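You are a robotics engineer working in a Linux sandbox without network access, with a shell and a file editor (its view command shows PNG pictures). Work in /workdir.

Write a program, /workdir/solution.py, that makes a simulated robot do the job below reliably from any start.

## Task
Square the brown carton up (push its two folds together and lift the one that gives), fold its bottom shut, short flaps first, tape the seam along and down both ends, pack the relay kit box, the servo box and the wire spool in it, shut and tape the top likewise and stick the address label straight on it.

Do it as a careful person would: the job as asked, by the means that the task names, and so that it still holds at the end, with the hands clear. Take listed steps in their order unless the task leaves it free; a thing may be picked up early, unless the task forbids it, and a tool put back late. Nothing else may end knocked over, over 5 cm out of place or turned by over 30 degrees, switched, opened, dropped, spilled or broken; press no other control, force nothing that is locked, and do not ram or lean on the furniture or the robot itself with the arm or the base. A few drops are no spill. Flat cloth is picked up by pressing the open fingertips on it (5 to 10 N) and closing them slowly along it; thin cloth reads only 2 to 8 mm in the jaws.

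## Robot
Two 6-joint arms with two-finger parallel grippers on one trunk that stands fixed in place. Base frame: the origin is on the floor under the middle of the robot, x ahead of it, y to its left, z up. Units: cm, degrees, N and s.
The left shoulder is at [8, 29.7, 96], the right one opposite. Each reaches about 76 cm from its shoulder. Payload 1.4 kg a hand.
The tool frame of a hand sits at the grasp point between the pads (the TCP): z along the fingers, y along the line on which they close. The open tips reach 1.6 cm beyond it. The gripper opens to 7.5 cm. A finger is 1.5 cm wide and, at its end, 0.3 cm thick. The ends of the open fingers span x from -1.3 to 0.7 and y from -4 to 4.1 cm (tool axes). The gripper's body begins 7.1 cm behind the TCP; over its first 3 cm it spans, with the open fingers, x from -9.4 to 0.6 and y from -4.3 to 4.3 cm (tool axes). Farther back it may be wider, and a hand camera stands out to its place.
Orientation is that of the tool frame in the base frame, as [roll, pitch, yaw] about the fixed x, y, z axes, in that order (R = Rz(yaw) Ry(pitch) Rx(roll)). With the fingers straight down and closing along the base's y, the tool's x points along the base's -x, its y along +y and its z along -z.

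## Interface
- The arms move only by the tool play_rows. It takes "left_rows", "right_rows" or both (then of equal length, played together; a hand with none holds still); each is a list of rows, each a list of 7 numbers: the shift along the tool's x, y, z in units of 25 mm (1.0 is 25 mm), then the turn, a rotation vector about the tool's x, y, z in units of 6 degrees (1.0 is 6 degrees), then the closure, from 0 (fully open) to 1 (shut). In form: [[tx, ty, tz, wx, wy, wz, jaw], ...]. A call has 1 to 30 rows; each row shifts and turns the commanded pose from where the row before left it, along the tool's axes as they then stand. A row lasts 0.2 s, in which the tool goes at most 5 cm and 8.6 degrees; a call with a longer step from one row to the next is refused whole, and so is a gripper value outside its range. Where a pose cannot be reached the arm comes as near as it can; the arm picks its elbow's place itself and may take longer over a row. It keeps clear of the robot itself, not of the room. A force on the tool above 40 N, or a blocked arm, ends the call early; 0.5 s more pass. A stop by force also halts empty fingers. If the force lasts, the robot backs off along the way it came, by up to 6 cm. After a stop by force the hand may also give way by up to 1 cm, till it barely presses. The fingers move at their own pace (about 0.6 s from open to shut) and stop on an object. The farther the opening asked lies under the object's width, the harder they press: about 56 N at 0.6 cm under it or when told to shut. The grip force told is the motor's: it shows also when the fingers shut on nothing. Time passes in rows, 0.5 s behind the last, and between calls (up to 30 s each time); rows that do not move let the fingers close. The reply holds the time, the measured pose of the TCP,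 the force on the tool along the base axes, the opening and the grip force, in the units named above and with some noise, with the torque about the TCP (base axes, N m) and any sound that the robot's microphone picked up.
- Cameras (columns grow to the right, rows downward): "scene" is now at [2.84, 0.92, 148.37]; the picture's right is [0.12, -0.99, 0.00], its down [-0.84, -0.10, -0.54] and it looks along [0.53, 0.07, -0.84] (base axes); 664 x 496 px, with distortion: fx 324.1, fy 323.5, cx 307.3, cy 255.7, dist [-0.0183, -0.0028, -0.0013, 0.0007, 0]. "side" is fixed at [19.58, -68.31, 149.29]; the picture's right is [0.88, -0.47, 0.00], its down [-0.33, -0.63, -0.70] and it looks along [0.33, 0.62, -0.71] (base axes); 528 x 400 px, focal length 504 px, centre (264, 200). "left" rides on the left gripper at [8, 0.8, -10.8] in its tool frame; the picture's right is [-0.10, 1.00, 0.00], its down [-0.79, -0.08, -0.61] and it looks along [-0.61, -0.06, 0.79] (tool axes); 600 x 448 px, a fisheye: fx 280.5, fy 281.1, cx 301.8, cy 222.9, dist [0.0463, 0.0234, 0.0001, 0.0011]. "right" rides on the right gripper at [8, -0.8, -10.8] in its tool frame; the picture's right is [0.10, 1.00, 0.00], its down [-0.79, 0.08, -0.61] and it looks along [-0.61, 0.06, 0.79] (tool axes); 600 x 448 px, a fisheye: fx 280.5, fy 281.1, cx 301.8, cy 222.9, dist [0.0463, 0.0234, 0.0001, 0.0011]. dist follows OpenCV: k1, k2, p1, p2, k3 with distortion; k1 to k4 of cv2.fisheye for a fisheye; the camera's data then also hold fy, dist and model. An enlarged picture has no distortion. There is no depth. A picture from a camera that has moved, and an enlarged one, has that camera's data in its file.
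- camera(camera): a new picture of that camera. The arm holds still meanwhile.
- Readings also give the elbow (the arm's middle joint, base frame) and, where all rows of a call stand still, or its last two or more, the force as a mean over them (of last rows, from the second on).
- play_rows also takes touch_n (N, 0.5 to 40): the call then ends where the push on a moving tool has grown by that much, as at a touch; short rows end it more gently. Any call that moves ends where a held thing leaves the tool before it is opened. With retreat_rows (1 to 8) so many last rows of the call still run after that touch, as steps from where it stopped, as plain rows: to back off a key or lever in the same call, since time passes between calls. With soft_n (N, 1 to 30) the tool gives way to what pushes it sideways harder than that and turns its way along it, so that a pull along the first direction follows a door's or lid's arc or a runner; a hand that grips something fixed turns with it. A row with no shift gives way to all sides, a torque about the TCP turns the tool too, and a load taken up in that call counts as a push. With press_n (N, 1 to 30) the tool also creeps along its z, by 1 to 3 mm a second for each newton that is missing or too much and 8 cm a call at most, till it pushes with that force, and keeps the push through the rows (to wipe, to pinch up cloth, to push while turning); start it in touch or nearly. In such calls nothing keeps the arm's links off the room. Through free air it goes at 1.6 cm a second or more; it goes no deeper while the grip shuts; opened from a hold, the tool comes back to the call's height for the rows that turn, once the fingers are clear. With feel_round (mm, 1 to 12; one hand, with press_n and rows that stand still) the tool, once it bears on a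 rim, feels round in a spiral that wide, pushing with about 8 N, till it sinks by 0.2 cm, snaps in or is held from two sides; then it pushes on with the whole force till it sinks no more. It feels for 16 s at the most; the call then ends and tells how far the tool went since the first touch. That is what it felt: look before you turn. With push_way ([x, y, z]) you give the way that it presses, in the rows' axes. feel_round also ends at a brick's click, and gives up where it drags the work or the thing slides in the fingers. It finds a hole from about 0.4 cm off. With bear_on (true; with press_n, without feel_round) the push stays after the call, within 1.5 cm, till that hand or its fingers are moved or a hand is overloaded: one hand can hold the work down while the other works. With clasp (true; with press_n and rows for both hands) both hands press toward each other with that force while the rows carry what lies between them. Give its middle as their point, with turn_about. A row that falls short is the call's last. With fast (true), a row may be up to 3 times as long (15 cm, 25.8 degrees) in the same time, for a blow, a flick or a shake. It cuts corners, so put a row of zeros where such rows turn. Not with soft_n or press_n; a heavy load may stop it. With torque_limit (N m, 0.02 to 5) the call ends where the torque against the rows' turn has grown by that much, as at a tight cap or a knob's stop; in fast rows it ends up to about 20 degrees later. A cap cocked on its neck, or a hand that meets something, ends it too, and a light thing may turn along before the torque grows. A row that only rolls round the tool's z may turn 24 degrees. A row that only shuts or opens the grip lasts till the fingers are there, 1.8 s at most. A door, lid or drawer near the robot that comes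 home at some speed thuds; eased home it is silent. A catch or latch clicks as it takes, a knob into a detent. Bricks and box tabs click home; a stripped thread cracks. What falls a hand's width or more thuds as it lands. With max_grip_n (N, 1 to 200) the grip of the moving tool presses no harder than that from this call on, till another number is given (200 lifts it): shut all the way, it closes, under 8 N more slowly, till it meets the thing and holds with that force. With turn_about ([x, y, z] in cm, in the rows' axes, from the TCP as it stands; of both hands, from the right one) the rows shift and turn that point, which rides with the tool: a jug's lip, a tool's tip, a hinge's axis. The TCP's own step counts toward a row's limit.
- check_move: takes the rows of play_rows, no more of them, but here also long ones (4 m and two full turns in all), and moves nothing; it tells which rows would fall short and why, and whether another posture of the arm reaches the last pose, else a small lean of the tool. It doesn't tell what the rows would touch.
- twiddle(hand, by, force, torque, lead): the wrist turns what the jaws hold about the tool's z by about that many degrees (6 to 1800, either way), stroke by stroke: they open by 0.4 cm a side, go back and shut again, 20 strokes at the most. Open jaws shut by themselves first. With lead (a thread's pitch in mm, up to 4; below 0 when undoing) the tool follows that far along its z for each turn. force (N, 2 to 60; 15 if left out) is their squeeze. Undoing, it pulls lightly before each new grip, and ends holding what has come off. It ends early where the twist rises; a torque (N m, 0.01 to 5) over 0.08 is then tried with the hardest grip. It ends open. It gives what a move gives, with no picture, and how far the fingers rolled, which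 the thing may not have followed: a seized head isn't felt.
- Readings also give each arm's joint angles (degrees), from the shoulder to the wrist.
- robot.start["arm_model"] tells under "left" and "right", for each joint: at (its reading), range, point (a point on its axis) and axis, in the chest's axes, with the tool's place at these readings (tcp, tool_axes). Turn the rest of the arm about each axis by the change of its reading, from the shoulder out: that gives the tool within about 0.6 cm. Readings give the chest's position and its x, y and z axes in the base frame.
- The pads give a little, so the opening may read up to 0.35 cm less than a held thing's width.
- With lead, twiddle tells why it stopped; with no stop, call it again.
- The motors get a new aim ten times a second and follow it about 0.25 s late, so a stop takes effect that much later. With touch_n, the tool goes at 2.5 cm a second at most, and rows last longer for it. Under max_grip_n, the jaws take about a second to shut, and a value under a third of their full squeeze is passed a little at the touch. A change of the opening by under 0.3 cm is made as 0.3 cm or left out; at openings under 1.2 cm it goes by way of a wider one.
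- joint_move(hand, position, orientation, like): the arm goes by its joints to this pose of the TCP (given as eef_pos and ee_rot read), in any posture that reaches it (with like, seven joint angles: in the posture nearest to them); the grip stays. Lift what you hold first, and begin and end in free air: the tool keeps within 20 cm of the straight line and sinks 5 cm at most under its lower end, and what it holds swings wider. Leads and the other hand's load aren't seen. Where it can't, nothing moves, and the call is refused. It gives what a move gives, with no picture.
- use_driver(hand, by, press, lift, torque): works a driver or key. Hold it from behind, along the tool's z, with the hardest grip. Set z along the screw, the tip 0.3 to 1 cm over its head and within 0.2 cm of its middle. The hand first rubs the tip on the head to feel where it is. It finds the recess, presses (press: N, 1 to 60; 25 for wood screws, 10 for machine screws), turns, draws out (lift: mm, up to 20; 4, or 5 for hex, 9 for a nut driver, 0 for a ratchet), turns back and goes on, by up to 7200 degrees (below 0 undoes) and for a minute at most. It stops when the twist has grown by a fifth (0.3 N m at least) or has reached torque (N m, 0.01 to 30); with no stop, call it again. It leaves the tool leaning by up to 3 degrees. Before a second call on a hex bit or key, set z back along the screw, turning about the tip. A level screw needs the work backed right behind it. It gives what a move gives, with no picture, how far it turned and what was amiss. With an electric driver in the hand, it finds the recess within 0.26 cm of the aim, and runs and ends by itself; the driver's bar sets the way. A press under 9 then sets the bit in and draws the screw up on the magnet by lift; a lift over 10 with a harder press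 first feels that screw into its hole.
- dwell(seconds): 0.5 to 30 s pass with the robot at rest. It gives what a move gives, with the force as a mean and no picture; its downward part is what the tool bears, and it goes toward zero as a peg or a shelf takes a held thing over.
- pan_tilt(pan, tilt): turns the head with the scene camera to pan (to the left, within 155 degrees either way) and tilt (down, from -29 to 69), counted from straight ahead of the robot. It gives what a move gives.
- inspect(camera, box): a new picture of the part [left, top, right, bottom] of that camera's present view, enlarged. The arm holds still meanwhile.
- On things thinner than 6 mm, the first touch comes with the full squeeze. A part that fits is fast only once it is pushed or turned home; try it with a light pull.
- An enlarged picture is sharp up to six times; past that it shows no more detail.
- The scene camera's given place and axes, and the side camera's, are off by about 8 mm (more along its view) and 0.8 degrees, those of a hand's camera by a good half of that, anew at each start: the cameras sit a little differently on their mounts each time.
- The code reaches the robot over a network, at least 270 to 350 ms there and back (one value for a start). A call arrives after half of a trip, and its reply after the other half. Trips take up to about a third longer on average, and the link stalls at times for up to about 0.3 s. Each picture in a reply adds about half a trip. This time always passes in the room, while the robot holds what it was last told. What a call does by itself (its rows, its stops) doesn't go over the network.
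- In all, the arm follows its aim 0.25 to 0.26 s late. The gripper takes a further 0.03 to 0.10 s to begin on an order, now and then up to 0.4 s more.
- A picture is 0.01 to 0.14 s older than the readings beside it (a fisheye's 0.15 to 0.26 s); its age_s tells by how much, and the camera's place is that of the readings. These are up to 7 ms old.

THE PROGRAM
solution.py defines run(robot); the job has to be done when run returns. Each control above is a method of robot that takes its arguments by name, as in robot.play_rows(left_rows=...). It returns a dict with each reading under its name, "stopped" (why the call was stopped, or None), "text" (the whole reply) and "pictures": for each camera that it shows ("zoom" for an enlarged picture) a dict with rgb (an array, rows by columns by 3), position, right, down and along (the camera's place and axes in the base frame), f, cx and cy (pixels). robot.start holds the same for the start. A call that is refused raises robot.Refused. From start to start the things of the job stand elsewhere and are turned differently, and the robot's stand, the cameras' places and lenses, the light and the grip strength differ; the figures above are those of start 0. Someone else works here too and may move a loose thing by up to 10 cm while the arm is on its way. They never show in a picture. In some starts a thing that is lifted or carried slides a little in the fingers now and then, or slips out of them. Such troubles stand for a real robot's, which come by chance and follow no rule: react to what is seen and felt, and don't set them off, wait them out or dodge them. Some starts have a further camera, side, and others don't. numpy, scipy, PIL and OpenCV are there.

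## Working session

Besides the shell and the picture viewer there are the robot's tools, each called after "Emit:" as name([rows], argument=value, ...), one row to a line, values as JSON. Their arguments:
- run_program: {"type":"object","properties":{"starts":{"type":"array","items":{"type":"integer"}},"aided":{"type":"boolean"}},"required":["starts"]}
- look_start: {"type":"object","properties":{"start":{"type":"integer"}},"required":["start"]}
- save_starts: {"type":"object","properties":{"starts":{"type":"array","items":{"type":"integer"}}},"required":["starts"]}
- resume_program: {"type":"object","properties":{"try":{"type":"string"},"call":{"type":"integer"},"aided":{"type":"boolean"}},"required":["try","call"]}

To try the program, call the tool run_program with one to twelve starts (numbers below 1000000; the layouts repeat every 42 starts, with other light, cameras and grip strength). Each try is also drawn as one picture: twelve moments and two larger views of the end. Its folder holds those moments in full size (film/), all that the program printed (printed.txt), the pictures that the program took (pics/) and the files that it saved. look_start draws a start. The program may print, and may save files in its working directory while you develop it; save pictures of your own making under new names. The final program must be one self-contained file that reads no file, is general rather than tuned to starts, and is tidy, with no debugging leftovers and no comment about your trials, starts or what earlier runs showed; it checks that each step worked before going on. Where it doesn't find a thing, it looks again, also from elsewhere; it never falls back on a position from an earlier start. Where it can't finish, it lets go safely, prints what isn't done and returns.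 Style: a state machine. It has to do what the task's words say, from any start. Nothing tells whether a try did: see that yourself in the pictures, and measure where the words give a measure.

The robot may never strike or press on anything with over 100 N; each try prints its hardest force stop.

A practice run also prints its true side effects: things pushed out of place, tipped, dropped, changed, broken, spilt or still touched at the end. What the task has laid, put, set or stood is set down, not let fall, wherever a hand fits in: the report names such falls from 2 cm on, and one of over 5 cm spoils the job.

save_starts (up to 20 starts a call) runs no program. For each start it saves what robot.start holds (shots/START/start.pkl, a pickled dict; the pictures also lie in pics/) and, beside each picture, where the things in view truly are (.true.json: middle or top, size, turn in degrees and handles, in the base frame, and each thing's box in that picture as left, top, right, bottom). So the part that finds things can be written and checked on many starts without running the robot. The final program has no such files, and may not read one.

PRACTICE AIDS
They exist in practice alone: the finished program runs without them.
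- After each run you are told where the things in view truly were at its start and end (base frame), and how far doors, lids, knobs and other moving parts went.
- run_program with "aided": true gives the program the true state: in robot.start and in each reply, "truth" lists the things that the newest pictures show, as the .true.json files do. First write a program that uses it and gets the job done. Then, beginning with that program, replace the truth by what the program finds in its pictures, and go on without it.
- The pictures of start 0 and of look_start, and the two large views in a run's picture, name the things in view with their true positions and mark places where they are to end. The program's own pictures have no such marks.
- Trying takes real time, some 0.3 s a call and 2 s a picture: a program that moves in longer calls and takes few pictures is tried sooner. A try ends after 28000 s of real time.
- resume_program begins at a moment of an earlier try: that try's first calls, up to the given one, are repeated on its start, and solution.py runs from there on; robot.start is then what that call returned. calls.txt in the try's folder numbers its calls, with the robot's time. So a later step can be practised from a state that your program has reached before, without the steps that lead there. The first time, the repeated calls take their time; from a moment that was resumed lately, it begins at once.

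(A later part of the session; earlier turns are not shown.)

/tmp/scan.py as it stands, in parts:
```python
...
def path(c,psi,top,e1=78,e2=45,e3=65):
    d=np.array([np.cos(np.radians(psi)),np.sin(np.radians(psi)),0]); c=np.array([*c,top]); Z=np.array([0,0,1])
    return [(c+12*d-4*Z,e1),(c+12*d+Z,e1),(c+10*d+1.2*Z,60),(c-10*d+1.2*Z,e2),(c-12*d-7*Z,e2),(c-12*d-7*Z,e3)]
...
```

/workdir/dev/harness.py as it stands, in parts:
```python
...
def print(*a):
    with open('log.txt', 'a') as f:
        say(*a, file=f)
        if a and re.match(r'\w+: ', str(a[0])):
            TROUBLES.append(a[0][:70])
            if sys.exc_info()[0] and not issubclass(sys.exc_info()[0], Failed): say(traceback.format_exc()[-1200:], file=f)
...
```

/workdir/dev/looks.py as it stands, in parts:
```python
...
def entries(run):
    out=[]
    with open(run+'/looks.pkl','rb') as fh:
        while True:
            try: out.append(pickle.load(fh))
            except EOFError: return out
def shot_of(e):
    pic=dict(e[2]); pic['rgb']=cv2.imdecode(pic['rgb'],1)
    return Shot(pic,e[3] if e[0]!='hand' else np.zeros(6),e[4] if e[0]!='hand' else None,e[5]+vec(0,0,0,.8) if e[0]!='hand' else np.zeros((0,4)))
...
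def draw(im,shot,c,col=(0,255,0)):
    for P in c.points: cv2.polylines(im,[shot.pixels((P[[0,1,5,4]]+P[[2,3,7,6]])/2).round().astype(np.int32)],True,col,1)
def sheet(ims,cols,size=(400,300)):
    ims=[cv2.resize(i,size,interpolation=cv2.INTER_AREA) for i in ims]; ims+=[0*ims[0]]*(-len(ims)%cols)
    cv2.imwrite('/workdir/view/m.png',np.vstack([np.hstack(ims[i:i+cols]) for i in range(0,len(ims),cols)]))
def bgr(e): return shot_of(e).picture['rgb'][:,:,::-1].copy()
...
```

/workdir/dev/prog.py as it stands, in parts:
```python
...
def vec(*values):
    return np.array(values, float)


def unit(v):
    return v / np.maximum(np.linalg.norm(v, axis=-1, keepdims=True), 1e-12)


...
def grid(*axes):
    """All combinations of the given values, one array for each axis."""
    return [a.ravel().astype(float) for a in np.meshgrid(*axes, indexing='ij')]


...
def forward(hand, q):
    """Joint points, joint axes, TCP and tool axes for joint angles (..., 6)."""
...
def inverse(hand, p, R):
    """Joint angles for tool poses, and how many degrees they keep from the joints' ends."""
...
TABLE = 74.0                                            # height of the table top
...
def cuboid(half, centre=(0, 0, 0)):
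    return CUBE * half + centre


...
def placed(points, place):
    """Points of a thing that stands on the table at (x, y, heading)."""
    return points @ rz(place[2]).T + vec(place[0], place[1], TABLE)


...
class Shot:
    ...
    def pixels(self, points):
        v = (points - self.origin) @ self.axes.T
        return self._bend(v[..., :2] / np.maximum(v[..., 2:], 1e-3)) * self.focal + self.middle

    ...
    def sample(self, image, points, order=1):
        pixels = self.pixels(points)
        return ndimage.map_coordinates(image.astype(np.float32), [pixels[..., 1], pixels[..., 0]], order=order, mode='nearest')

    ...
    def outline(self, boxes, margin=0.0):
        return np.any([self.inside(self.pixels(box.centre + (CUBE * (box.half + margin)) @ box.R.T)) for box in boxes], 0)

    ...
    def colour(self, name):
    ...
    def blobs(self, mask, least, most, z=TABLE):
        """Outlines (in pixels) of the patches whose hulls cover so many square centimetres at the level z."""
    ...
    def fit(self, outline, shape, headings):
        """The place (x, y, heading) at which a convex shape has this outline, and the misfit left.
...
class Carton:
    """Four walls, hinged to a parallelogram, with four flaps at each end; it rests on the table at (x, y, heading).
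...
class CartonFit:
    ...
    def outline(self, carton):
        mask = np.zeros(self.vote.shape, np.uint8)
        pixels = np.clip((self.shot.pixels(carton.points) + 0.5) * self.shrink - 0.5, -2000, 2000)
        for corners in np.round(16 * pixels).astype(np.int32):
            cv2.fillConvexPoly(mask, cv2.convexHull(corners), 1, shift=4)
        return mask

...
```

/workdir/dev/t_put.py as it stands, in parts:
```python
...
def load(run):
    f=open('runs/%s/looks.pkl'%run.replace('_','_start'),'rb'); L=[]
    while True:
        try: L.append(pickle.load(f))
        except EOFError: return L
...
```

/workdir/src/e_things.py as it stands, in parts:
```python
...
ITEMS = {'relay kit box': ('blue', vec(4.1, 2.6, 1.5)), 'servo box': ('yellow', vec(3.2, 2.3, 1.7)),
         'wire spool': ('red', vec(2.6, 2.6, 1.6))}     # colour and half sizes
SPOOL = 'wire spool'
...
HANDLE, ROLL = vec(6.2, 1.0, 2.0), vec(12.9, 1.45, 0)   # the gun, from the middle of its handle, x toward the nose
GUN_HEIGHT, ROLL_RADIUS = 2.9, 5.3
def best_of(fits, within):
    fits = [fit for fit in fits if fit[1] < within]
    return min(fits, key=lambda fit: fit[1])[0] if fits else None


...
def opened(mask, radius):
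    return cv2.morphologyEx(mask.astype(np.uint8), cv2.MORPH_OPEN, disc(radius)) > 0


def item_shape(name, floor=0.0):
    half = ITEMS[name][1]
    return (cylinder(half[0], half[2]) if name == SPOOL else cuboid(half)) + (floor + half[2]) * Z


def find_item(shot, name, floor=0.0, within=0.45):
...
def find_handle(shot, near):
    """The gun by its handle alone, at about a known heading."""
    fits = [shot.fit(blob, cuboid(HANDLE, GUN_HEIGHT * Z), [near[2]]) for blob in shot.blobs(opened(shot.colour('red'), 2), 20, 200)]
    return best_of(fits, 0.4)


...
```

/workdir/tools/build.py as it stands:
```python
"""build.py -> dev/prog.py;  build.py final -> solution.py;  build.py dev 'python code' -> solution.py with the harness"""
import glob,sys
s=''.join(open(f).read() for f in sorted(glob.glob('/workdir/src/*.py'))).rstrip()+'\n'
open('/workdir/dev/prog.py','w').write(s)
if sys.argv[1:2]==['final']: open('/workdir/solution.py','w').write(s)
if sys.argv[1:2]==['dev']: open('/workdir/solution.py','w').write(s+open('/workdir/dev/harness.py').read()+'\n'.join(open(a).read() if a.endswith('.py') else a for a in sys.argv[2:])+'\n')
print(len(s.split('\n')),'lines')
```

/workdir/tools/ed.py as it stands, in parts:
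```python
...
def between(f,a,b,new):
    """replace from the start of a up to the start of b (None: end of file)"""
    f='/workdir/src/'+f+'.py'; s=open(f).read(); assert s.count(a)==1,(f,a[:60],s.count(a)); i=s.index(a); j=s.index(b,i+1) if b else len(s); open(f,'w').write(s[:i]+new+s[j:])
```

View /workdir/view/m.png

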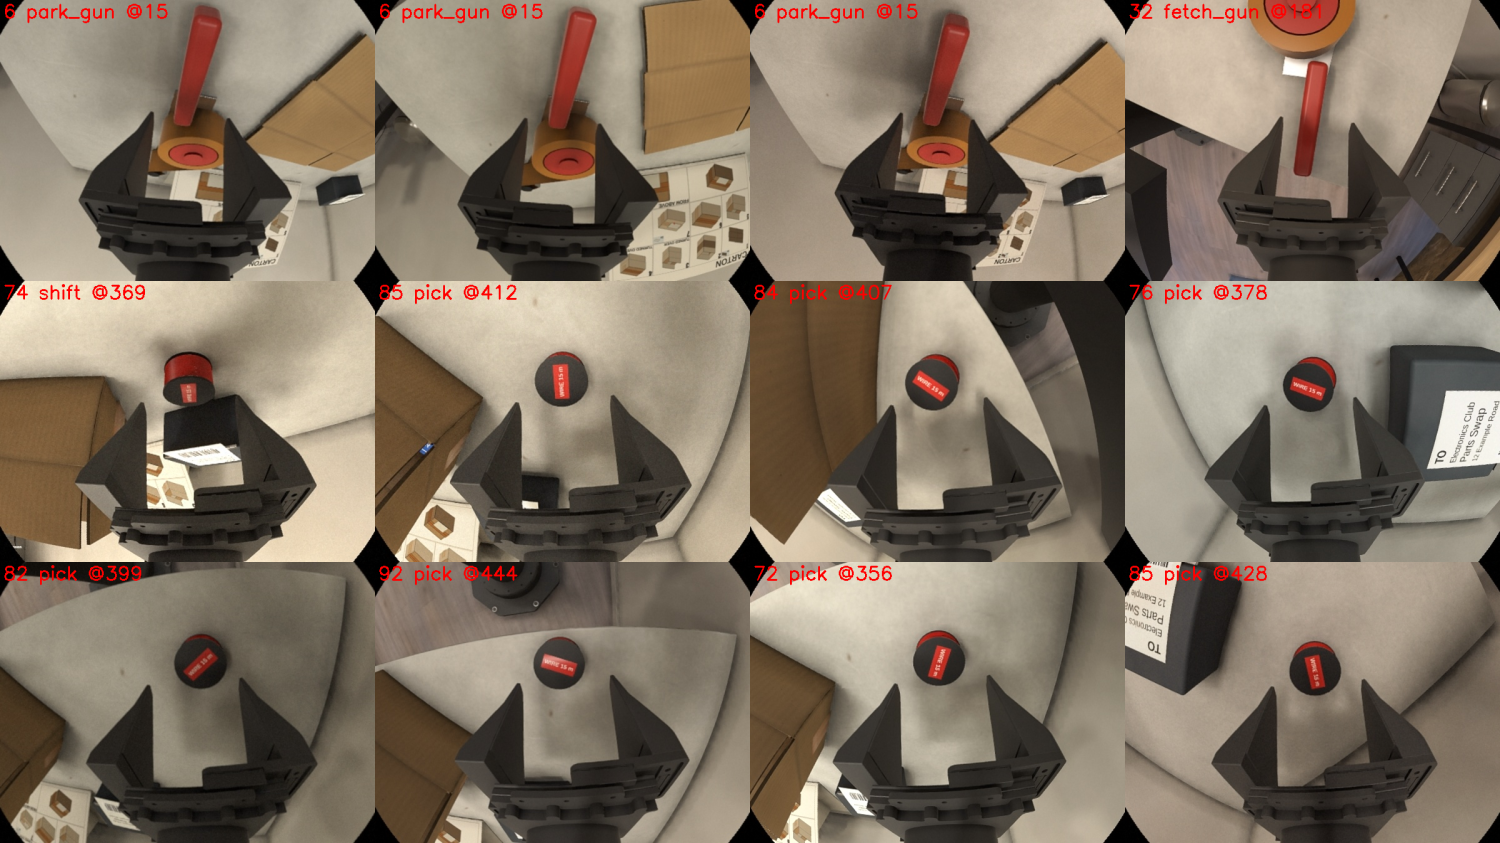

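```bash
cd /workdir; grep -n 'def find_inside' -A28 src/*.py | cut -d: -f2- | cut -c1-170; cat > /tmp/e.py <<'EOF'
from ed import *
between('e_things','def find_handle(shot, near):','def find_roller', '''def find_near(shot, name, place):
    """The place of a thing, or of the gun's handle, within 3 cm of where it is expected, by the contrast along its outline."""
    shape = cuboid(HANDLE - 0.1, GUN_HEIGHT * Z) if name == 'gun' else item_shape(name)
    mask = shot.colour('red' if name == 'gun' else ITEMS[name][0]) | (name == SPOOL) & shot.colour('dark')
    x, y = grid(np.arange(-3, 3.01, 0.15), np.arange(-3, 3.01, 0.15))
    found = []
    for angle in (0,) if name == SPOOL else (0, -6, 6, -14, 14, -25, 25):
        points = placed(shape, place + angle * Z)
        corners = points[cv2.convexHull(shot.pixels(points).astype(np.float32), returnPoints=False)[:, 0]]
        way = np.r_[0, np.cumsum(np.linalg.norm(np.roll(corners, -1, 0) - corners, axis=1))]
        rim = np.stack([np.interp(np.linspace(0, way[-1], 41)[1:], way, np.r_[c, c[0]]) for c in corners.T], -1)
        out = unit(np.cross(np.roll(rim, -1, 0) - np.roll(rim, 1, 0), rim - shot.origin))
        out *= np.sign(((rim - rim.mean(0)) * out).sum())
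        shifted = rim + np.c_[x, y, 0 * x][:, None]
        scores = sum(shot.sample(mask, shifted - d * out) - shot.sample(mask, shifted + d * out) for d in (0.15, 0.45)).mean(-1) / 2
        k = scores.argmax()
        found.append((scores[k], place + vec(x[k], y[k], angle)))
    score, seen = max(found, key=lambda one: one[0])
    return seen if score > 0.3 else None


''')
EOF
PYTHONPATH=tools python3 /tmp/e.py; cat tools/ed.py; sed -i 's/    return seen if score > 0.3 else None/    find_near.score = score\n    return seen if score > 0.3 else None/' src/e_things.py; python3 tools/build.py >/dev/null; cat > dev/t_hand2.py <<'EOF'
import sys,glob,time; sys.path.insert(0,'/workdir/dev')
from looks import *
C=pickle.load(open('/workdir/dev/hands.pkl','rb'))
for run,k,name,e,true,tilt in C:
    s=shot_of(e); t=time.time(); seen=find_near(s,name,e[6][name]); t=time.time()-t
    old=best_of([s.fit(blob, cuboid(HANDLE, GUN_HEIGHT * Z), [e[6][name][2]]) for blob in s.blobs(opened(s.colour('red'), 2), 20, 200)],.4) if name=='gun' else find_item(s,name)
    d=None if seen is None else seen-e[6][name]
    if old is None or seen is None or np.linalg.norm((seen-old)[:2])>.35 or find_near.score<.6 or np.linalg.norm(d[:2])>1.3: print(run,k,name[:5],'%.2f'%find_near.score,d,'old',None if old is None else (old-e[6][name])[:2],tilt,'%.1f'%t)
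EOF
python3 dev/t_hand2.py
```

```text
111:def find_inside(shot, carton, name):
src/e_fit.py-112-    """Where a thing's colour shows within the carton, in the carton's axes."""
src/e_fit.py-113-    colour, half = ITEMS[name]
src/e_fit.py-114-    local = np.stack(grid(np.arange(-10, 10.1, 0.5), np.arange(-7, 7.1, 0.5), [FLOOR + 2 * half[2] - DEPTH / 2]), -1)
src/e_fit.py-115-    seen = local[shot.sample(shot.colour(colour), carton.centre + local @ carton.R.T, 0) > 0]
, :2].mean(0) if len(seen) > 12 else None
src/e_fit.py-117-
src/e_fit.py-118-

src/e_fit.py-120-    """The share of the seam that is covered with tape."""
src/e_fit.py-121-    points = np.array([[carton.on_top(x, y) for y in (-1.2, -0.6, 0, 0.6, 1.2)] for x in np.arange(-9.5, 9.6, 0.5)])
src/e_fit.py-122-    return np.mean(shot.sample(shot.colour('tape'), points).mean(1) > 0.5)
src/e_fit.py-123-
src/e_fit.py-124-

src/e_fit.py-126-    """The label's place (x, y, heading) on the carton's top, in the carton's axes."""
src/e_fit.py-127-    level = carton.on_top(0, 0)[2]
src/e_fit.py-128-    radius = 0.45 * shot.scale(carton.centre)
src/e_fit.py-129-    paper = shot.outline([carton.hull()]) & (shot.red - shot.blue < 0.22) & (shot.light > -0.3)
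src/e_fit.py-130-    fits = [shot.fit(blob, cuboid(LABEL, (level - TABLE) * Z), range(0, 180, 15))
src/e_fit.py-131-            for blob in shot.blobs(opened(closed(paper, radius), 2 * radius), 60, 120, level)]
src/e_fit.py-132-    place = best_of(fits, 0.5)
2] @ carton.R[:2, :2], wrap(place[2] - carton.place[2], 180)]
src/e_fit.py-134-
src/e_fit.py-135-

src/e_fit.py-137-    """The two likeliest ways in which a carton, with its flaps as they were, stands in a wide picture."""
src/e_fit.py-138-    fit, guesses = CartonFit(shot, like.centre), []
src/e_fit.py-139-    stances = [(tilt, like.corner) for tilt in {0, 90, like.tilt}] if like.corner > 30 else []
def sub(f,a,b):
    f='/workdir/src/'+f+'.py'; s=open(f).read(); assert s.count(a)==1,(f,a[:60],s.count(a)); open(f,'w').write(s.replace(a,b))
def between(f,a,b,new):
    """replace from the start of a up to the start of b (None: end of file)"""
    f='/workdir/src/'+f+'.py'; s=open(f).read(); assert s.count(a)==1,(f,a[:60],s.count(a)); i=s.index(a); j=s.index(b,i+1) if b else len(s); open(f,'w').write(s[:i]+new+s[j:])
061_start0 28 gun 0.74 [ 1.2  1.  -6. ] old [0.8 0.8] 0 0.4
061_start0 41 gun 0.74 [ 1.   0.9 -6. ] old [0.7 0.8] 0 0.3
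061_start6 31 gun 0.73 [ 0.1 -0.9 -6. ] old [-0.2 -0.6] 0 0.4
061_start6 51 relay 0.39 [-2.5  2.4  6. ] old [-3.7  2.9] 0 0.4
064_start2 6 gun 0.94 [-0.5 -0.1 -6. ] old None 0 0.4
064_start2 8 gun 0.94 [-0.5 -0.1 -6. ] old None 0 0.4
064_start5 6 gun 0.95 [ 0.1  0.  -6. ] old None 0 0.4
064_start5 8 gun 0.94 [ 0.3  0.  -6. ] old None 0 0.4
064_start64 6 gun 0.73 [-0.5 -0.3 -6. ] old [-0.1 -0.4] 0 0.4
064_start82 6 gun 0.71 [-0.5 -1.4  0. ] old [-0.5 -1.3] 0 0.4
065_start44 6 gun 0.83 [ 0.1 -0.1 -6. ] old None 0 0.4
065_start44 8 gun 0.84 [ 0.6  0.  -6. ] old None 0 0.4
065_start87 6 gun 0.73 [-0.6 -0.1 -6. ] old [-0.2 -0.1] 0 0.4
065_start89 9 gun 0.71 [-1.6  0.  -6. ] old [-1.3  0. ] 0 0.4
068_start1 28 gun 0.92 [ 0.1 -0.8 -6. ] old [-0.2 -0.9] 0 0.4
068_start1 79 wire  0.64 [-0.8 -2.4  0. ] old None 0 0.1
068_start1 87 wire  0.69 [-0.6 -2.6  0. ] old None 0 0.1
068_start1 90 wire  0.41 [-0.6 -1.1  0. ] old None 90 0.1
068_start1 93 wire  0.41 [-0.5 -1.4  0. ] old None 90 0.1
068_start10 32 gun 0.58 [0.1 2.7 0. ] old [0.3 2.5] 0 0.4
068_start10 34 gun 0.58 [0.1 2.7 0. ] old [0.3 2.5] 0 0.4
068_start10 74 wire  0.57 [ 0.3 -0.2  0. ] old None 0 0.1
068_start10 75 wire  0.59 [ 0.3 -0.2  0. ] old None 0 0.1
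068_start55 32 gun 0.73 [ 0.3  0.3 -6. ] old None 0 0.4
068_start55 34 gun 0.72 [ 0.3  0.4 -6. ] old None 0 0.4
068_start55 101 gun 0.70 [ 0.3  0.3 -6. ] old None 0 0.4
068_start82 6 gun 0.73 [-0.5 -1.4  0. ] old [-0.5 -1.3] 0 0.4
```

```bash
cd /workdir; cat > /tmp/v.py <<'EOF'
import sys; sys.path.insert(0,'/workdir/dev')
from looks import *
ims=[]
for run,k in (('068_start1',87),('068_start10',32),('061_start6',51),('061_start4',82)):
    e=entries('/workdir/runs/'+run)[k]; s=shot_of(e); im=bgr(e)
    hand=e[10]['cam']; p,R=e[7][hand]
    print(run,k,hand,p,Rotation.from_matrix(R).as_euler('xyz',degrees=True),inverse(hand,p,R)[0], e[2]['position']-p, e[2].get('age_s'))
    draw(im,s,Carton(*e[8]))
    for n in ITEMS:
        if n in e[9]:
            t=e[9][n]; cv2.polylines(im,[cv2.convexHull(s.pixels(placed(item_shape(n),np.r_[t['centre'][:2],t['yaw']])).astype(np.int32))],True,(255,255,0),1)
    if 'gun' in e[6]: cv2.polylines(im,[cv2.convexHull(s.pixels(placed(cuboid(HANDLE,GUN_HEIGHT*Z),e[6]['gun'])).astype(np.int32))],True,(255,255,0),1)
    o=e[10]['opening'][hand]/2
    for y in (-o,o): cv2.circle(im,tuple(s.pixels(p+R@vec(-.3,y,1.6)).astype(int).tolist()),3,(0,0,255),-1)
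    ims.append(im)
sheet(ims,2,(600,448))
EOF
python3 /tmp/v.py
```

```text
068_start1 87 left [32.8  4.7 82.1] [170.4 -10.2  30.3] [ 54.3  21.6 121.   26.8  99.1 -97.1] [ 4.6  3.8 12. ] 0.181
068_start10 32 right [ 36.  -59.3  83.3] [179.  -19.5  25.8] [-57.5  35.1  98.9  42.5  70.8  97.5] [ 3.1  2.6 12.8] 0.193
061_start6 51 left [33.   7.1 81.5] [170.4  -4.5  60.9] [ 50.5  25.  115.5  32.1  97.6 -69.5] [ 2.6  6.6 11.4] 0.169
061_start4 82 left [30.9 36.5 81.9] [-179.7   -9.2 -179.4] [-11.8  25.6 114.4  49.   91.5 -11.1] [-6.2  0.7 11.9] 0.234
```

View /workdir/view/m.png

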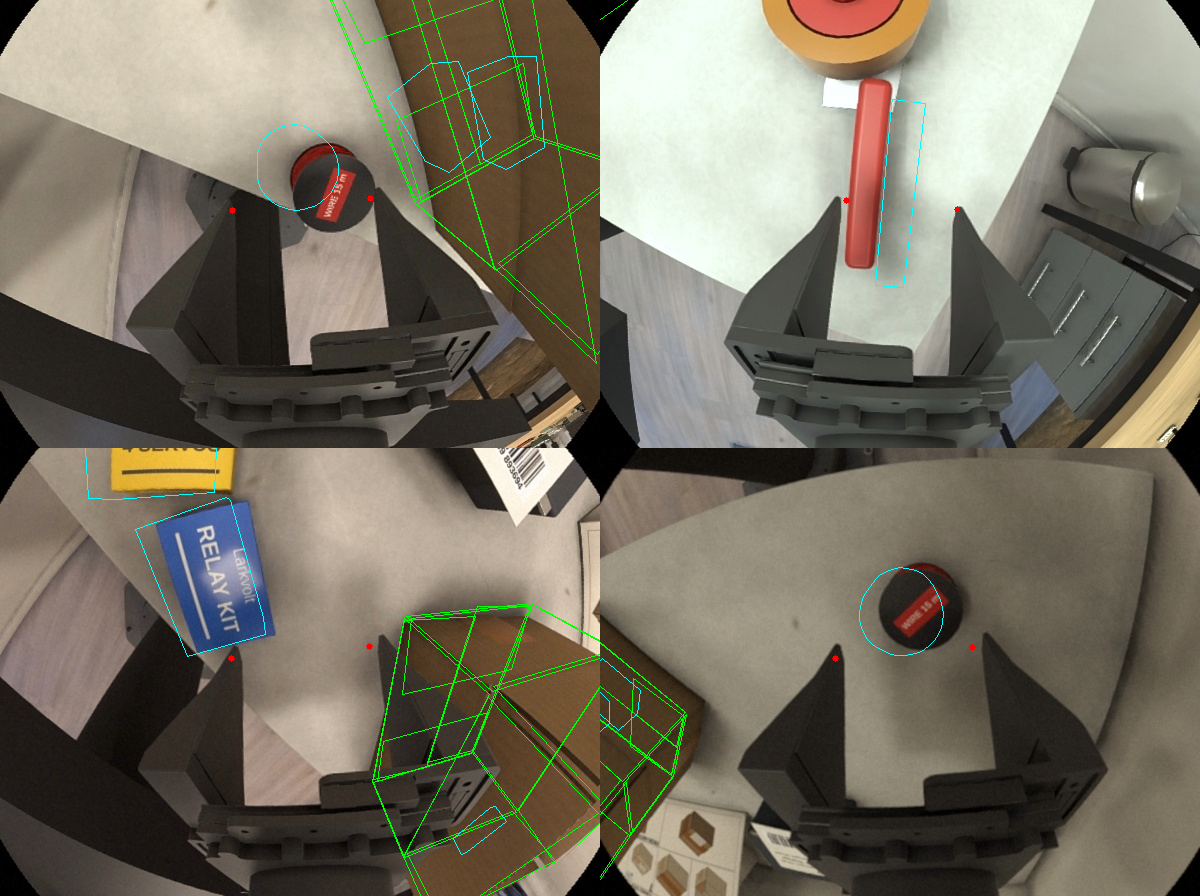

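```bash
cd /workdir; cat src/b_arm.py | sed -n 1,115p
```

```text
# ---------------------------------------------------------------- the arms: kinematics and shape

LIMITS = np.array([[-148, 173], [-88, 118], [2, 175], [-88, 88], [2, 178], [-118, 118]], float)
STIFFNESS = vec(280, 280, 280, 13.5, 13.5, 13.5)        # of the joints, N m / rad
LEVERS = vec(55, 55, 45, 30, 25, 18)                    # cm that the hand sweeps per radian of a joint
TIP = vec(0, 0, 1.6)                                    # the fingertips in the tool frame
DOWN = np.diag([-1.0, 1.0, -1.0])                       # fingers down, hand camera toward the robot
PLATE = Box([0, 0, 81.5], [15.5, 45, 5.3])              # the arms stand on it
BODY = [Box([0, 0, 81.3], [17, 42, 5]), Box([-7, 0, 115], [6, 6, 35], corner=6),
        *[Box([4.5, y, 95], [8.8, 8.8, 9], corner=8.8) for y in (-30, 30)]]
FINGER = np.array([(.4, .15, 1.4, .25), (-.3, .15, 1.4, .25), (.4, .35, 0, .4), (-1.4, .35, 0, .4),
                   (.1, .7, -2, .75), (-1.4, .7, -2, .75), (-2.8, .7, -2, .75), (-.3, 1.2, -4.2, 1.2),
                   (-2.8, 1.2, -4.2, 1.2), (-5.3, 1.2, -4.2, 1.2), (-7.8, 1.4, -5.8, 1.3)])
PALM = np.array([(x, y, -7.5, 1.5) for x in (-8, -5.5, -3, -.4) for y in (-3.1, 0, 3.1)]
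                + [(-4.2, 0, z, 2.9) for z in (-10.5, -13.5, -16.6)] + [(-7.7, 0, -9.5, 1.8)]
                + [(x, 0, -12.2, .9) for x in (0, 2, 4, 6)] + [(9, 0, -12, 1.9)])
TIP_BALLS, FINGER_BALLS = 8, 22                         # so many leading balls of a hand are fingertips and fingers
UP_TO_WRIST = slice(-10)


def shoulder_base(hand):
    return vec(6, 30 * SIGN[hand], 96)


def forward(hand, q):
    """Joint points, joint axes, TCP and tool axes for joint angles (..., 6)."""
    q, s = np.asarray(q, float), SIGN[hand]
    a = [q[..., k, None] for k in range(6)]
    out = cos(a[0]) * X - s * sin(a[0]) * Y
    across = np.cross(Z, out)
    base = shoulder_base(hand) + 0 * out
    shoulder = base + 2 * out
    elbow = shoulder + 26.4 * (sin(a[1]) * out + cos(a[1]) * Z)
    fore = a[1] + a[2]
    wrist = elbow + 24.5 * (sin(fore) * out + cos(fore) * Z) + 6 * (sin(fore) * Z - cos(fore) * out)
    pitch = fore + a[3] - 90
    link, up = cos(pitch) * out - sin(pitch) * Z, sin(pitch) * out + cos(pitch) * Z
    hub = wrist + 7.4 * link
    z = sin(a[4]) * link - s * cos(a[4]) * across
    x = -cos(a[5]) * up + s * sin(a[5]) * np.cross(z, up)
    points = np.stack([base, shoulder, elbow, wrist, hub, hub], -2)
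    axes = np.stack([-s * Z + 0 * out, across, across, across, s * up, -s * z], -2)
    return points, axes, hub + 16.63 * z + 4.4 * x, np.stack([x, np.cross(z, x), z], -1)


def inverse(hand, p, R):
    """Joint angles for tool poses, and how many degrees they keep from the joints' ends."""
    s, x, z = SIGN[hand], R[..., 0], R[..., 2]
    hub = p - 4.4 * x - 16.63 * z - shoulder_base(hand)
    radius = np.hypot(hub[..., 0], hub[..., 1])
    out = hub * vec(1, 1, 0) / radius[..., None]
    pitch = np.arctan2(-z[..., 2], (z * out).sum(-1))
    side = np.arcsin(np.clip((z * np.cross(Z, out)).sum(-1), -1, 1))
    r, h = radius - 2 - 7.4 * np.cos(pitch), hub[..., 2] + 7.4 * np.sin(pitch)
    upper, fore = 26.4, np.hypot(24.5, 6)
    bend = np.arccos(np.clip((r * r + h * h - upper ** 2 - fore ** 2) / (2 * upper * fore), -1, cos(16)))
    q2 = np.arctan2(r, h) - np.arctan2(fore * np.sin(bend), upper + fore * np.cos(bend))
    q4 = bend + np.arctan2(6, 24.5)
    x0 = -np.sin(pitch)[..., None] * out - np.cos(pitch)[..., None] * Z
    roll = np.arctan2((x * np.cross(z, x0)).sum(-1), (x * x0).sum(-1))
    q = np.degrees(np.stack([-s * np.arctan2(hub[..., 1], hub[..., 0]), q2, q4,
                             wrap(np.pi / 2 + pitch - q2 - q4, 2 * np.pi), np.pi / 2 + s * side, -s * roll], -1))
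    stretch = 8 * (upper + fore - 0.5 - np.hypot(r, h))
    return q, np.minimum(joint_room(q), stretch)


def joint_room(q):
    return np.minimum(q - LIMITS[:, 0], LIMITS[:, 1] - q).min(-1)


def nearest_pose(hand, q):
    """The tool's pose at joint angles that are kept off their ends."""
    return forward(hand, np.clip(q, *(LIMITS + (1, -1)).T))[2:]


def hand_balls(opening, load=()):
    finger = FINGER + vec(0, opening / 2, 0, 0)
    both = np.stack([finger, finger * vec(1, -1, 1, 1)], 1).reshape(-1, 4)
    return np.vstack([both, PALM, np.reshape(load, (-1, 4))])


def arm_balls(hand, q, opening=0.0, load=()):
    """Balls (..., n, 4) that cover the hand, what it carries, and the arm."""
    points, axes, p, R = forward(hand, q)
    local = hand_balls(opening, load)
    shoulder, elbow, wrist, hub = (points[..., k, :] for k in (1, 2, 3, 4))
    across, up = axes[..., 1, :], SIGN[hand] * axes[..., 4, :]
    crook = elbow + 6 * np.cross(unit(wrist - elbow), across)
    links = [(hub + k * up, 3.2) for k in (4, 7)] + [(wrist + k * across, 3.3) for k in (-1.5, 1.5)]
    links += [((wrist + hub) / 2 + 5 * up, 3.0)]
    links += [(crook + (wrist - crook) * k, 3.7) for k in (0, .2, .4, .6, .8)]
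    links += [(shoulder + (elbow - shoulder) * k, 4.3) for k in (.2, .4, .6, .8, 1)]
    centres = np.concatenate([p[..., None, :] + local[:, :3] @ np.swapaxes(R, -1, -2),
                              np.stack([c for c, _ in links], -2)], -2)
    radii = np.r_[local[:, 3], [r for _, r in links]]
    return np.concatenate([centres, np.broadcast_to(radii[:, None], centres.shape[:-1] + (1,))], -1)


def pressing(hand, pose, force, at=TIP):
    """The pose to command so that the soft joints stand at `pose` while the point `at` pushes with `force`."""
    q = inverse(hand, *pose)[0]
    points, axes, p, R = forward(hand, q)
    torque = np.cross(axes, (p + R @ at - points) / 100) @ np.asarray(force, float)
    return nearest_pose(hand, q + np.degrees(torque / STIFFNESS))


def pointing(yaw, pitch, roll=0):
    """Tool axes with the fingers toward `yaw`, `pitch` below level; at roll 0 the hand camera is underneath."""
    return rz(yaw) @ ry(np.asarray(pitch) - 90) @ DOWN @ rz(roll)


def tip_at(point, R):
    return point - R @ TIP, R
```

```bash
cd /workdir; cat > dev/t_hand3.py <<'EOF'
import sys,glob,time; sys.path.insert(0,'/workdir/dev')
from looks import *
C=pickle.load(open('/workdir/dev/hands.pkl','rb')); last=None
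for run,k,name,e,true,tilt in C:
    if tilt>20: continue
    s=shot_of(e); seen=find_near(s,name,true)
    if seen is None: continue
    hand=e[10]['cam']; p,R=e[7][hand]; q=inverse(hand,p,R)[0]; pts,ax,_,_=forward(hand,q)
    obj=np.r_[true[:2],TABLE+3]; d=-(seen-true)[:2]   # true hand minus read
    ray=unit(obj-s.origin)
    J=np.cross(ax,obj-pts)[[3,4]]; J=(J-J[:,2:]/ray[2]*ray)[:,:2]
    dq=np.degrees(np.linalg.solve(J.T,d))
    com=p+R@vec(-3,0,-11); tq=np.cross(ax,(com-pts)/100)@(-9*Z)
    qa=inverse(hand,*e[10]['aim'][hand])[0]
    key=(run,hand,tuple((q/5).round()))
    if key!=last and run[:3] in('061','068'): print(run[:3],run[9:].ljust(3),hand[0],name[:3],'q',q.round()[3:].astype(int),'d',d,'dq45',dq,'grav',tq[3:5].round(2).tolist(),'aim-q',(qa-q)[3:])
    last=key
EOF
python3 dev/t_hand3.py
```

```text
061 0   r gun q [61 90 -9] d [ 2.1 -0.4] dq45 [-4.2 -0.6] grav [-0.11, -0.02] aim-q [ 0.3  0.3 -0.4]
061 0   r gun q [53 71 94] d [-1.5 -1.2] dq45 [0.8 5.9] grav [0.06, 0.29] aim-q [ 0.7 -0.7  0.5]
061 0   r gun q [57 71 91] d [-1.4 -1.2] dq45 [0.6 5.6] grav [0.02, 0.29] aim-q [ 0.3 -0.5  0.8]
061 0   l rel q [ 37  86 -25] d [-0.6  0.2] dq45 [1.2 0.3] grav [0.08, -0.02] aim-q [ 0.4 -0.8 -0.5]
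061 0   l rel q [ 34 102 -71] d [-0.8  0.5] dq45 [1.8 0.8] grav [0.09, -0.22] aim-q [ 0.3  0.4 -0.6]
061 0   l ser q [ 38  72 -36] d [-0.9  0.2] dq45 [1.4 0. ] grav [0.39, 0.08] aim-q [ 0.6 -0.8 -0.2]
061 0   l ser q [47 86 86] d [-0.1 -0.1] dq45 [ 0.4 -0.4] grav [-0.02, 0.16] aim-q [-0.3 -0.7  0.9]
061 0   l wir q [54 88 10] d [0.3 0.3] dq45 [-0.6  0.9] grav [-0.31, 0.04] aim-q [ 0.7 -0.4  0.9]
061 12  r gun q [ 44  72 107] d [-0.3  0.5] dq45 [ 1.1 -0.3] grav [0.17, 0.27] aim-q [ 0.2 -0.6  1. ]
061 12  l rel q [68 88 37] d [ 0.6 -0.4] dq45 [-1.5 -0.4] grav [-0.17, 0.1] aim-q [-0.3 -0.6  0.2]
061 12  l ser q [67 77 36] d [ 0.5 -0.1] dq45 [-0.9 -0.4] grav [-0.14, 0.19] aim-q [ 0.  -0.7  0.3]
061 12  l wir q [58 90  4] d [ 0.6 -0.1] dq45 [-1.3 -0.3] grav [-0.22, 0.01] aim-q [ 0.  -0.4  0.3]
061 12  r gun q [ 49  71 101] d [-0.3  0.3] dq45 [ 0.9 -0. ] grav [0.11, 0.28] aim-q [ 1.1 -0.4  0.7]
061 12  r gun q [ 64  81 -69] d [-1.2  0.9] dq45 [ 2.8 -0.7] grav [0.03, -0.03] aim-q [ 1.4  0.  -0.8]
061 12  r gun q [ 71  90 -58] d [-0.8  0.9] dq45 [ 2.  -1.4] grav [-0.06, -0.11] aim-q [ 1.6  0.  -0.8]
061 12  r gun q [ 69  90 -59] d [-1.2  0.9] dq45 [ 2.8 -0.8] grav [-0.05, -0.11] aim-q [ 2.6  0.1 -1. ]
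061 12  r gun q [ 70  90 -59] d [-1.2  0.9] dq45 [ 2.7 -0.8] grav [-0.05, -0.11] aim-q [ 1.9  0.1 -1. ]
061 4   r gun q [ 47  90 -22] d [-0.6 -0.4] dq45 [1.  1.5] grav [-0.1, -0.05] aim-q [ 0.1  0.1 -0.7]
061 4   r gun q [ 33  71 102] d [-0.8  0.3] dq45 [1.5 1.1] grav [0.11, 0.28] aim-q [-0.6 -0.6  0.8]
061 4   l rel q [ 4 95  8] d [-0.9 -0.3] dq45 [ 1.  -1.3] grav [0.46, -0.02] aim-q [-0.3  0.2  0.5]
061 4   l rel q [44 81 71] d [ 0.5 -0.3] dq45 [-0.9 -0.8] grav [-0.09, 0.2] aim-q [ 1.  -0.5  0.7]
061 4   l ser q [59 85 32] d [ 0.6 -0.8] dq45 [-0.9 -2.2] grav [-0.26, 0.11] aim-q [ 0.7 -0.6  0.4]
061 4   l wir q [ 49  91 -11] d [ 0.3 -1.4] dq45 [-0.1 -3.7] grav [-0.31, -0.04] aim-q [ 0.5  0.5 -0.3]
061 4   r gun q [36 72 98] d [-0.6  0.1] dq45 [1.1 1. ] grav [0.08, 0.28] aim-q [-0.7 -1.3  1.7]
061 4   r gun q [38 72 96] d [-0.6  0.1] dq45 [1.1 1. ] grav [0.07, 0.28] aim-q [-0.4 -1.5  1.9]
061 6   r gun q [ 50  90 -18] d [0.1 0.9] dq45 [ 0.3 -2.2] grav [-0.11, -0.04] aim-q [ 0.6 -0.  -0.8]
061 6   r gun q [44 71 93] d [-0. -1.] dq45 [-1.7  2. ] grav [0.04, 0.29] aim-q [ 0.3 -0.5  0.6]
061 6   l rel q [ 32  98 -69] d [-0.7  0.5] dq45 [ 1.7 -0.9] grav [0.1, -0.18] aim-q [ 0.   0.5 -0.5]
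061 6   l rel q [39 90 88] d [0.6 0. ] dq45 [-1.1  0.7] grav [-0.02, 0.13] aim-q [-0.3  0.2  1. ]
061 6   l ser q [ 41  90 -17] d [-0.4  0.2] dq45 [ 1.  -0.1] grav [-0.13, -0.03] aim-q [-0.2  0.3 -0.5]
061 6   l wir q [74 84 38] d [ 0.5 -0.1] dq45 [-0.9 -0.5] grav [-0.26, 0.13] aim-q [ 0.4 -0.6  0.5]
061 6   r gun q [45 71 90] d [ 0.1 -1. ] dq45 [-1.8  1.8] grav [0.01, 0.29] aim-q [ 0.2 -0.6  0.8]
068 1   r gun q [ 50  84 -41] d [-0.8  0.6] dq45 [ 1.7 -0.7] grav [0.07, -0.03] aim-q [ 0.8 -0.6 -0.4]
068 1   r gun q [55 71 99] d [-0.1  0.8] dq45 [ 1.3 -1.3] grav [0.09, 0.28] aim-q [ 0.  -0.8  0.3]
068 1   l rel q [ 43  81 108] d [0.3 0.3] dq45 [-0.6  0.9] grav [0.1, 0.2] aim-q [ 0.  -0.4  0.3]
068 1   l ser q [ 73  97 -20] d [-0.1  1.1] dq45 [1.6 2.5] grav [-0.47, -0.1] aim-q [ 0.8  0.6 -0.3]
068 1   l wir q [ 41 105 -92] d [0.5 2.6] dq45 [3.9 5.5] grav [0.01, -0.25] aim-q [-1.   0.2 -1. ]
068 1   l wir q [ 27  99 -97] d [0.3 2.7] dq45 [3.9 5.2] grav [0.23, -0.2] aim-q [-1.3 -0.4 -0.7]
068 10  r gun q [ 51  90 -39] d [-0.4 -0.4] dq45 [0.5 1.5] grav [-0.08, -0.08] aim-q [ 0.3  0.3 -0.5]
068 10  r gun q [43 71 97] d [-0.6 -2.7] dq45 [-3.9  6. ] grav [0.08, 0.28] aim-q [ 0.5 -0.6  1. ]
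068 10  l rel q [ 70  96 -37] d [ 0.3 -0.4] dq45 [-0.7 -1.3] grav [-0.25, -0.12] aim-q [ 0.3  0.4 -0.6]
068 10  l ser q [ 44  91 -11] d [-0.1  0.3] dq45 [0.5 0.6] grav [-0.14, -0.03] aim-q [-0.  -0.9  1. ]
068 10  l wir q [  9  82 -14] d [-0.1  0.2] dq45 [0.2 0.2] grav [0.45, 0.03] aim-q [-0.1 -0.3 -0.3]
068 10  l wir q [61 89  9] d [0.3 0. ] dq45 [-0.7  0.1] grav [-0.31, 0.03] aim-q [ 0.8 -0.7  0.7]
068 2   r gun q [ 58  85 -29] d [ 0.3 -0.1] dq45 [-0.6  0.1] grav [0.08, -0.02] aim-q [ 0.1 -0.5 -0.5]
068 2   r gun q [59 71 95] d [-1.2 -0.9] dq45 [0.6 4.6] grav [0.06, 0.28] aim-q [ 0.5 -0.8  0.7]
068 2   l rel q [ 69  91 -15] d [ 0.3 -0. ] dq45 [-0.6  0.1] grav [-0.2, -0.04] aim-q [ 0.4  0.4 -0.5]
068 55  r gun q [ 48  90 -33] d [-0.3 -0.1] dq45 [0.4 0.7] grav [-0.09, -0.07] aim-q [ 0.5 -0.  -0. ]
068 55  r gun q [38 70 93] d [-0.7 -0.4] dq45 [-0.2  2.7] grav [0.04, 0.29] aim-q [ 0.8 -0.4  0.7]
068 55  r rel q [ 30 113  45] d [-0.6 -0.3] dq45 [ 0.9 -0.3] grav [0.35, -0.1] aim-q [ 1.2 -0.6 -0.4]
068 55  l rel q [45 81 74] d [-0.1  0.3] dq45 [0.3 0.9] grav [-0.07, 0.2] aim-q [ 0.1 -0.6  0.3]
068 55  l ser q [43 82 61] d [-0.1 -0.3] dq45 [ 0.5 -0.8] grav [-0.17, 0.18] aim-q [-1.2 -0.5  0.4]
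068 55  l wir q [23 81 95] d [-0.1  0.8] dq45 [1.1 1.8] grav [0.22, 0.2] aim-q [-0.3 -0.  -0.1]
068 55  r gun q [39 71 90] d [-0.6 -0.4] dq45 [-0.4  2.3] grav [0.02, 0.29] aim-q [ 1.6 -0.5  0.3]
068 55  r gun q [ 49  90 -66] d [-0.3 -0.3] dq45 [0.1 1.2] grav [-0.04, -0.11] aim-q [ 1.8  0.1 -0.5]
068 60  r gun q [ 44  90 -23] d [-0.  -0.4] dq45 [-0.3  1. ] grav [-0.1, -0.05] aim-q [ 0.5  0.1 -0.3]
068 7   r gun q [ 41  85 -32] d [0.6 0.1] dq45 [-0.9 -1. ] grav [0.07, -0.02] aim-q [-0.3 -0.5 -0.7]
068 70  r gun q [ 49  90 -36] d [-0.6 -0.6] dq45 [0.9 1.9] grav [-0.09, -0.08] aim-q [ 0.1 -0.2 -0.3]
068 70  r gun q [49 71 89] d [-0.3  0.3] dq45 [0.9 0.2] grav [0.01, 0.29] aim-q [ 0.6 -0.7  0.6]
068 70  l rel q [  22  109 -102] d [0.8 0.1] dq45 [-1.5  1.2] grav [0.1, -0.28] aim-q [-0.4  0.7 -0.7]
068 70  l ser q [31 81 99] d [-0.3  0.3] dq45 [0.7 0.8] grav [0.05, 0.2] aim-q [ 0.5 -0.8  0.2]
068 70  l wir q [46 82 96] d [-0.6  0. ] dq45 [ 1.2 -0. ] grav [0.24, 0.19] aim-q [ 1.2 -0.4  0.9]
068 70  r gun q [53 71 82] d [-0.4  0.1] dq45 [0.8 0.9] grav [-0.05, 0.28] aim-q [ 0.8 -0.7  0.1]
068 70  r gun q [ 56  90 -82] d [-0. -1.] dq45 [-1.1  2.4] grav [0.0, -0.13] aim-q [ 0.5 -0.1 -0.6]
068 82  r gun q [ 43  90 -41] d [0.2 1.2] dq45 [ 0.5 -3. ] grav [-0.09, -0.08] aim-q [ 0.4  0.3 -0.5]
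068 82  r gun q [37 71 96] d [ 0.2 -1.2] dq45 [-2.3  1.1] grav [0.07, 0.28] aim-q [ 0.1 -0.8  0.6]
068 82  l rel q [ 16 102   7] d [-0.4  0.3] dq45 [0.9 0.3] grav [0.25, -0.09] aim-q [-0.7  0.5  0.7]
068 82  l rel q [42 73 58] d [0.8 0.2] dq45 [-1.7  0.4] grav [-0.25, 0.25] aim-q [ 0.2 -0.5  0.4]
```

```bash
cd /workdir
head -32 runs/068_start82/log.txt | cut -c1-220; grep -E '^@(32[0-3]|33[6-9]) ' runs/068_start82/text.txt | cut -c1-300; python3 dev/looks.py 068_82 | tr ' ' '\n' | grep -E 'stand_up|pick|shift' | tr '\n' ' '; echo; grep -E '^@4[3-8] ' runs/068_start60/text.txt | cut -c1-300; python3 dev/looks.py 068_10 | tr ' ' '\n' | tail -22 | tr '\n' ' '
```

```text
survey @1 t=1
  see [ 37.7  -5.4 -97.6] t90 c2 f[0 0 0 0 0 0 0 0] off [-0.5 -0.5 -0.6]
park_gun @12 t=22
  close gun [-0.6 -1.3]
square_up @28 t=56
  see [ 38.  -11.1 -91.6] t90 c2 f[0 0 0 0 0 0 0 0] off [ 0.3 -5.7  6. ]
square_up @42 t=96
  see [ 38.7  -6.7 -91.6] t90 c50 f[0 0 0 0 0 0 0 0] off [0.7 4.3 0. ]
stand_up @74 t=173
  STOP@75 stopped in row 20 (right hand): the arm was blocked (arm near the robot's body); the commanded pose is now the
  SHORT@76 right hand out of reach, approached as far as the arm can: row 1 (row 1: the arm would meet the robot's body; short by 0.8 cm and 2.0 degrees) [array([ -0., -10.,   0.,  60.,  34.,  89.,   0.]), array([ 71., -
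  SHORT@77 right hand out of reach, approached as far as the arm can: row 1 (row 1: the arm would meet the robot's body; short by 0.8 cm and 2.0 degrees) [array([ -0., -10.,   0.,  60.,  34.,  89.,   0.]), array([ 71., -
stand_up: an arm is blocked
stand_up @78 t=189
  SHORT@85 right hand out of reach, approached as far as the arm can: row 19 (row 19: the arm would meet the robot's body; short by 0.4 cm and 0.0 degrees) [array([ -0., -10.,   0.,  60.,  34.,  89.,   0.]), array([ 71.,
  see [ 42.   -6.5 -92.2] t90 c51 f[0 0 0 0 0 0 0 0] off [3.3 0.2 0. ]
stand_up: the flap was missed
stand_up @97 t=239
  STOP@103 stopped in row 7 (left hand): the held thing left the tool; the commanded pose is now the measured one
  see [ 36.3  -5.1 -89.2] t0 c57 f[ 0  2 -5  0  0  0  0  0] off [-1.7 -2.1  0.9]
true_up @111 t=282
  bring [ 36.3  -5.1 -89.2] 1.8 cpu1
  see [  36.9   -5.2 -106.6] t0 c91 f[ 0 -1 -3  0  0  0  0  0] off [ 0.7 -0.1 -0.9]
fold_short @124 t=318
  bring [  36.9   -5.2 -106.6] 1.8 cpu0
  see [  37.2   -4.7 -106.6] t0 c89 f[ 2 94 -3 94  0  0  0  0] off [0.3 0.5 0. ]
fold_long @134 t=375
  see [ 41.6 -16.2 -51.4] t0 c89 f[ 1 94 -2 94  0  0  0  0] off [ 0.6 -1.2 -2.4]
  bring [ 41.6 -16.2 -51.4] 0.7 cpu4
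  see [ 42.6 -15.4 -49.9] t0 c86 f[52 94 -4 94  0  0  0  0] off [1.  0.9 1.5]
fold_long @163 t=466
  see [ 41.6 -14.6 -49.9] t0 c87 f[52 94 -5 94  0  0  0  0] off [ 0.6  0.4 -0.9]
@320 play_rows {} l m[30.8 21.8 81.3] aim[30.5 21.7 81.4] F[-0.5  0.3  2.7] w7.5 r m[ 42.9 -29.8 139.6] aim[ 42.6 -30.  140.1] F[ 0.3 -0.2  2.5] w3.4 
@322 play_rows {} l m[29.4 21.4 80. ] aim[28.9 20.3 76.7] F[2.1 3.  5.9] w7.5 r m[ 42.9 -29.7 139.6] aim[ 42.6 -30.  140.1] F[-0.4 -0.9  0.2] w3.4 stopped in row 6 (left hand): the force on the tool passed its limit at 60 N (the readings are from after the stop); the commanded pose is now the measur
@323 play_rows {} l m[29.2 21.4 80. ] aim[29.4 21.4 80. ] F[ 0.  -0.1 -0.6] w0.0 r m[ 42.9 -29.7 139.6] aim[ 42.9 -29.7 139.6] F[ 0.7  1.4 -0.3] w3.4 
@336 play_rows {} l m[30.6 21.9 81.4] aim[30.4 21.7 81.4] F[-0.1  0.2  3.2] w7.5 r m[ 42.9 -29.7 139.6] aim[ 42.9 -29.7 139.6] F[-0.7 -0.6  0.3] w3.4 
@338 play_rows {} l m[29.1 21.3 79.8] aim[29.  20.2 76.7] F[-3.3  2.2 16.9] w7.4 r m[ 42.9 -29.7 139.6] aim[ 42.9 -29.7 139.6] F[ 0.8 -0.9  4.6] w3.4 stopped in row 6 (left hand): the force on the tool passed its limit at 56 N (the readings are from after the stop); the commanded pose is now the mea
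@339 play_rows {} l m[29.1 21.2 79.5] aim[29.1 21.3 79.8] F[0.8 0.5 0.1] w0.0 r m[ 42.9 -29.7 139.6] aim[ 42.9 -29.7 139.6] F[0.6 0.7 3.3] w3.4 
14:stand_up@84 15:stand_up@87 16:stand_up@96 17:stand_up@98 18:stand_up@100 19:stand_up@110 45:stand_up@280 46:stand_up@290 47:pick@294W 48:pick@295 49:shift@298H 50:pick@308 51:pick@311W 52:pick@312 53:pick@319 54:pick@321H 55:pick@332 56:pick@334W 57:pick@335 58:pick@337H 
@44 play_rows {} l m[34.1  3.2 80.8] aim[34.1  3.  80.7] F[-0.2 -0.6  2.3] w0.0 r m[ 36.3 -38.7  80.9] aim[ 36.4 -38.6  80.7] F[-2.1  2.4  1.9] w1.3 
@45 play_rows {} l m[34.   3.2 76.1] aim[34.1  3.  75.7] F[-3.6 11.2 23.6] w0.0 r m[ 36.2 -38.6  75.9] aim[ 36.4 -38.6  75.7] F[ 0.  -0.2  2.5] w1.3 
@46 play_rows {} l m[34.   3.  76.2] aim[34.1  3.  75.3] F[-0.8  2.4  4.7] w0.0 r m[ 36.2 -38.6  75.6] aim[ 36.4 -38.6  75.1] F[-1.2 -0.7  2. ] w1.3 stopped in row 1 (left hand): the force on the tool passed its limit at 40 N (the readings are from after the stop); the commanded pose is now the meas
@47 play_rows {} l m[34.   3.  76.1] aim[34.1  3.  75.6] F[-3.1 10.  23.4] w0.0 r m[ 36.2 -38.6  75.5] aim[ 36.4 -38.6  75. ] F[-2.2 -3.  14.7] w1.3 
@48 play_rows {} l m[34.   3.  76.1] aim[33.5  3.8 75.4] F[ 1.3  4.1 12.3] w0.0 r m[ 36.4 -38.5  75.8] aim[ 36.4 -38.6  75.9] F[ 2.9 -3.4 -4.1] w1.3 
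85:pick@412H 86:put@418 87:put@419H 88:put@422H 89:check_in@427 90:fold_short@431 91:fold_short@438 92:fold_long@441 93:fold_long@448 94:fold_long@450 95:fold_long@467 96:fold_short@469 97:fold_long@472 98:fold_long@479 99:fold_long@481 100:fold_long@498 101:fold_short@500 102:fold_long@503 103:fold_long@520 104:fold_short@522 105:fold_long@525 106:fold_long@542 
```

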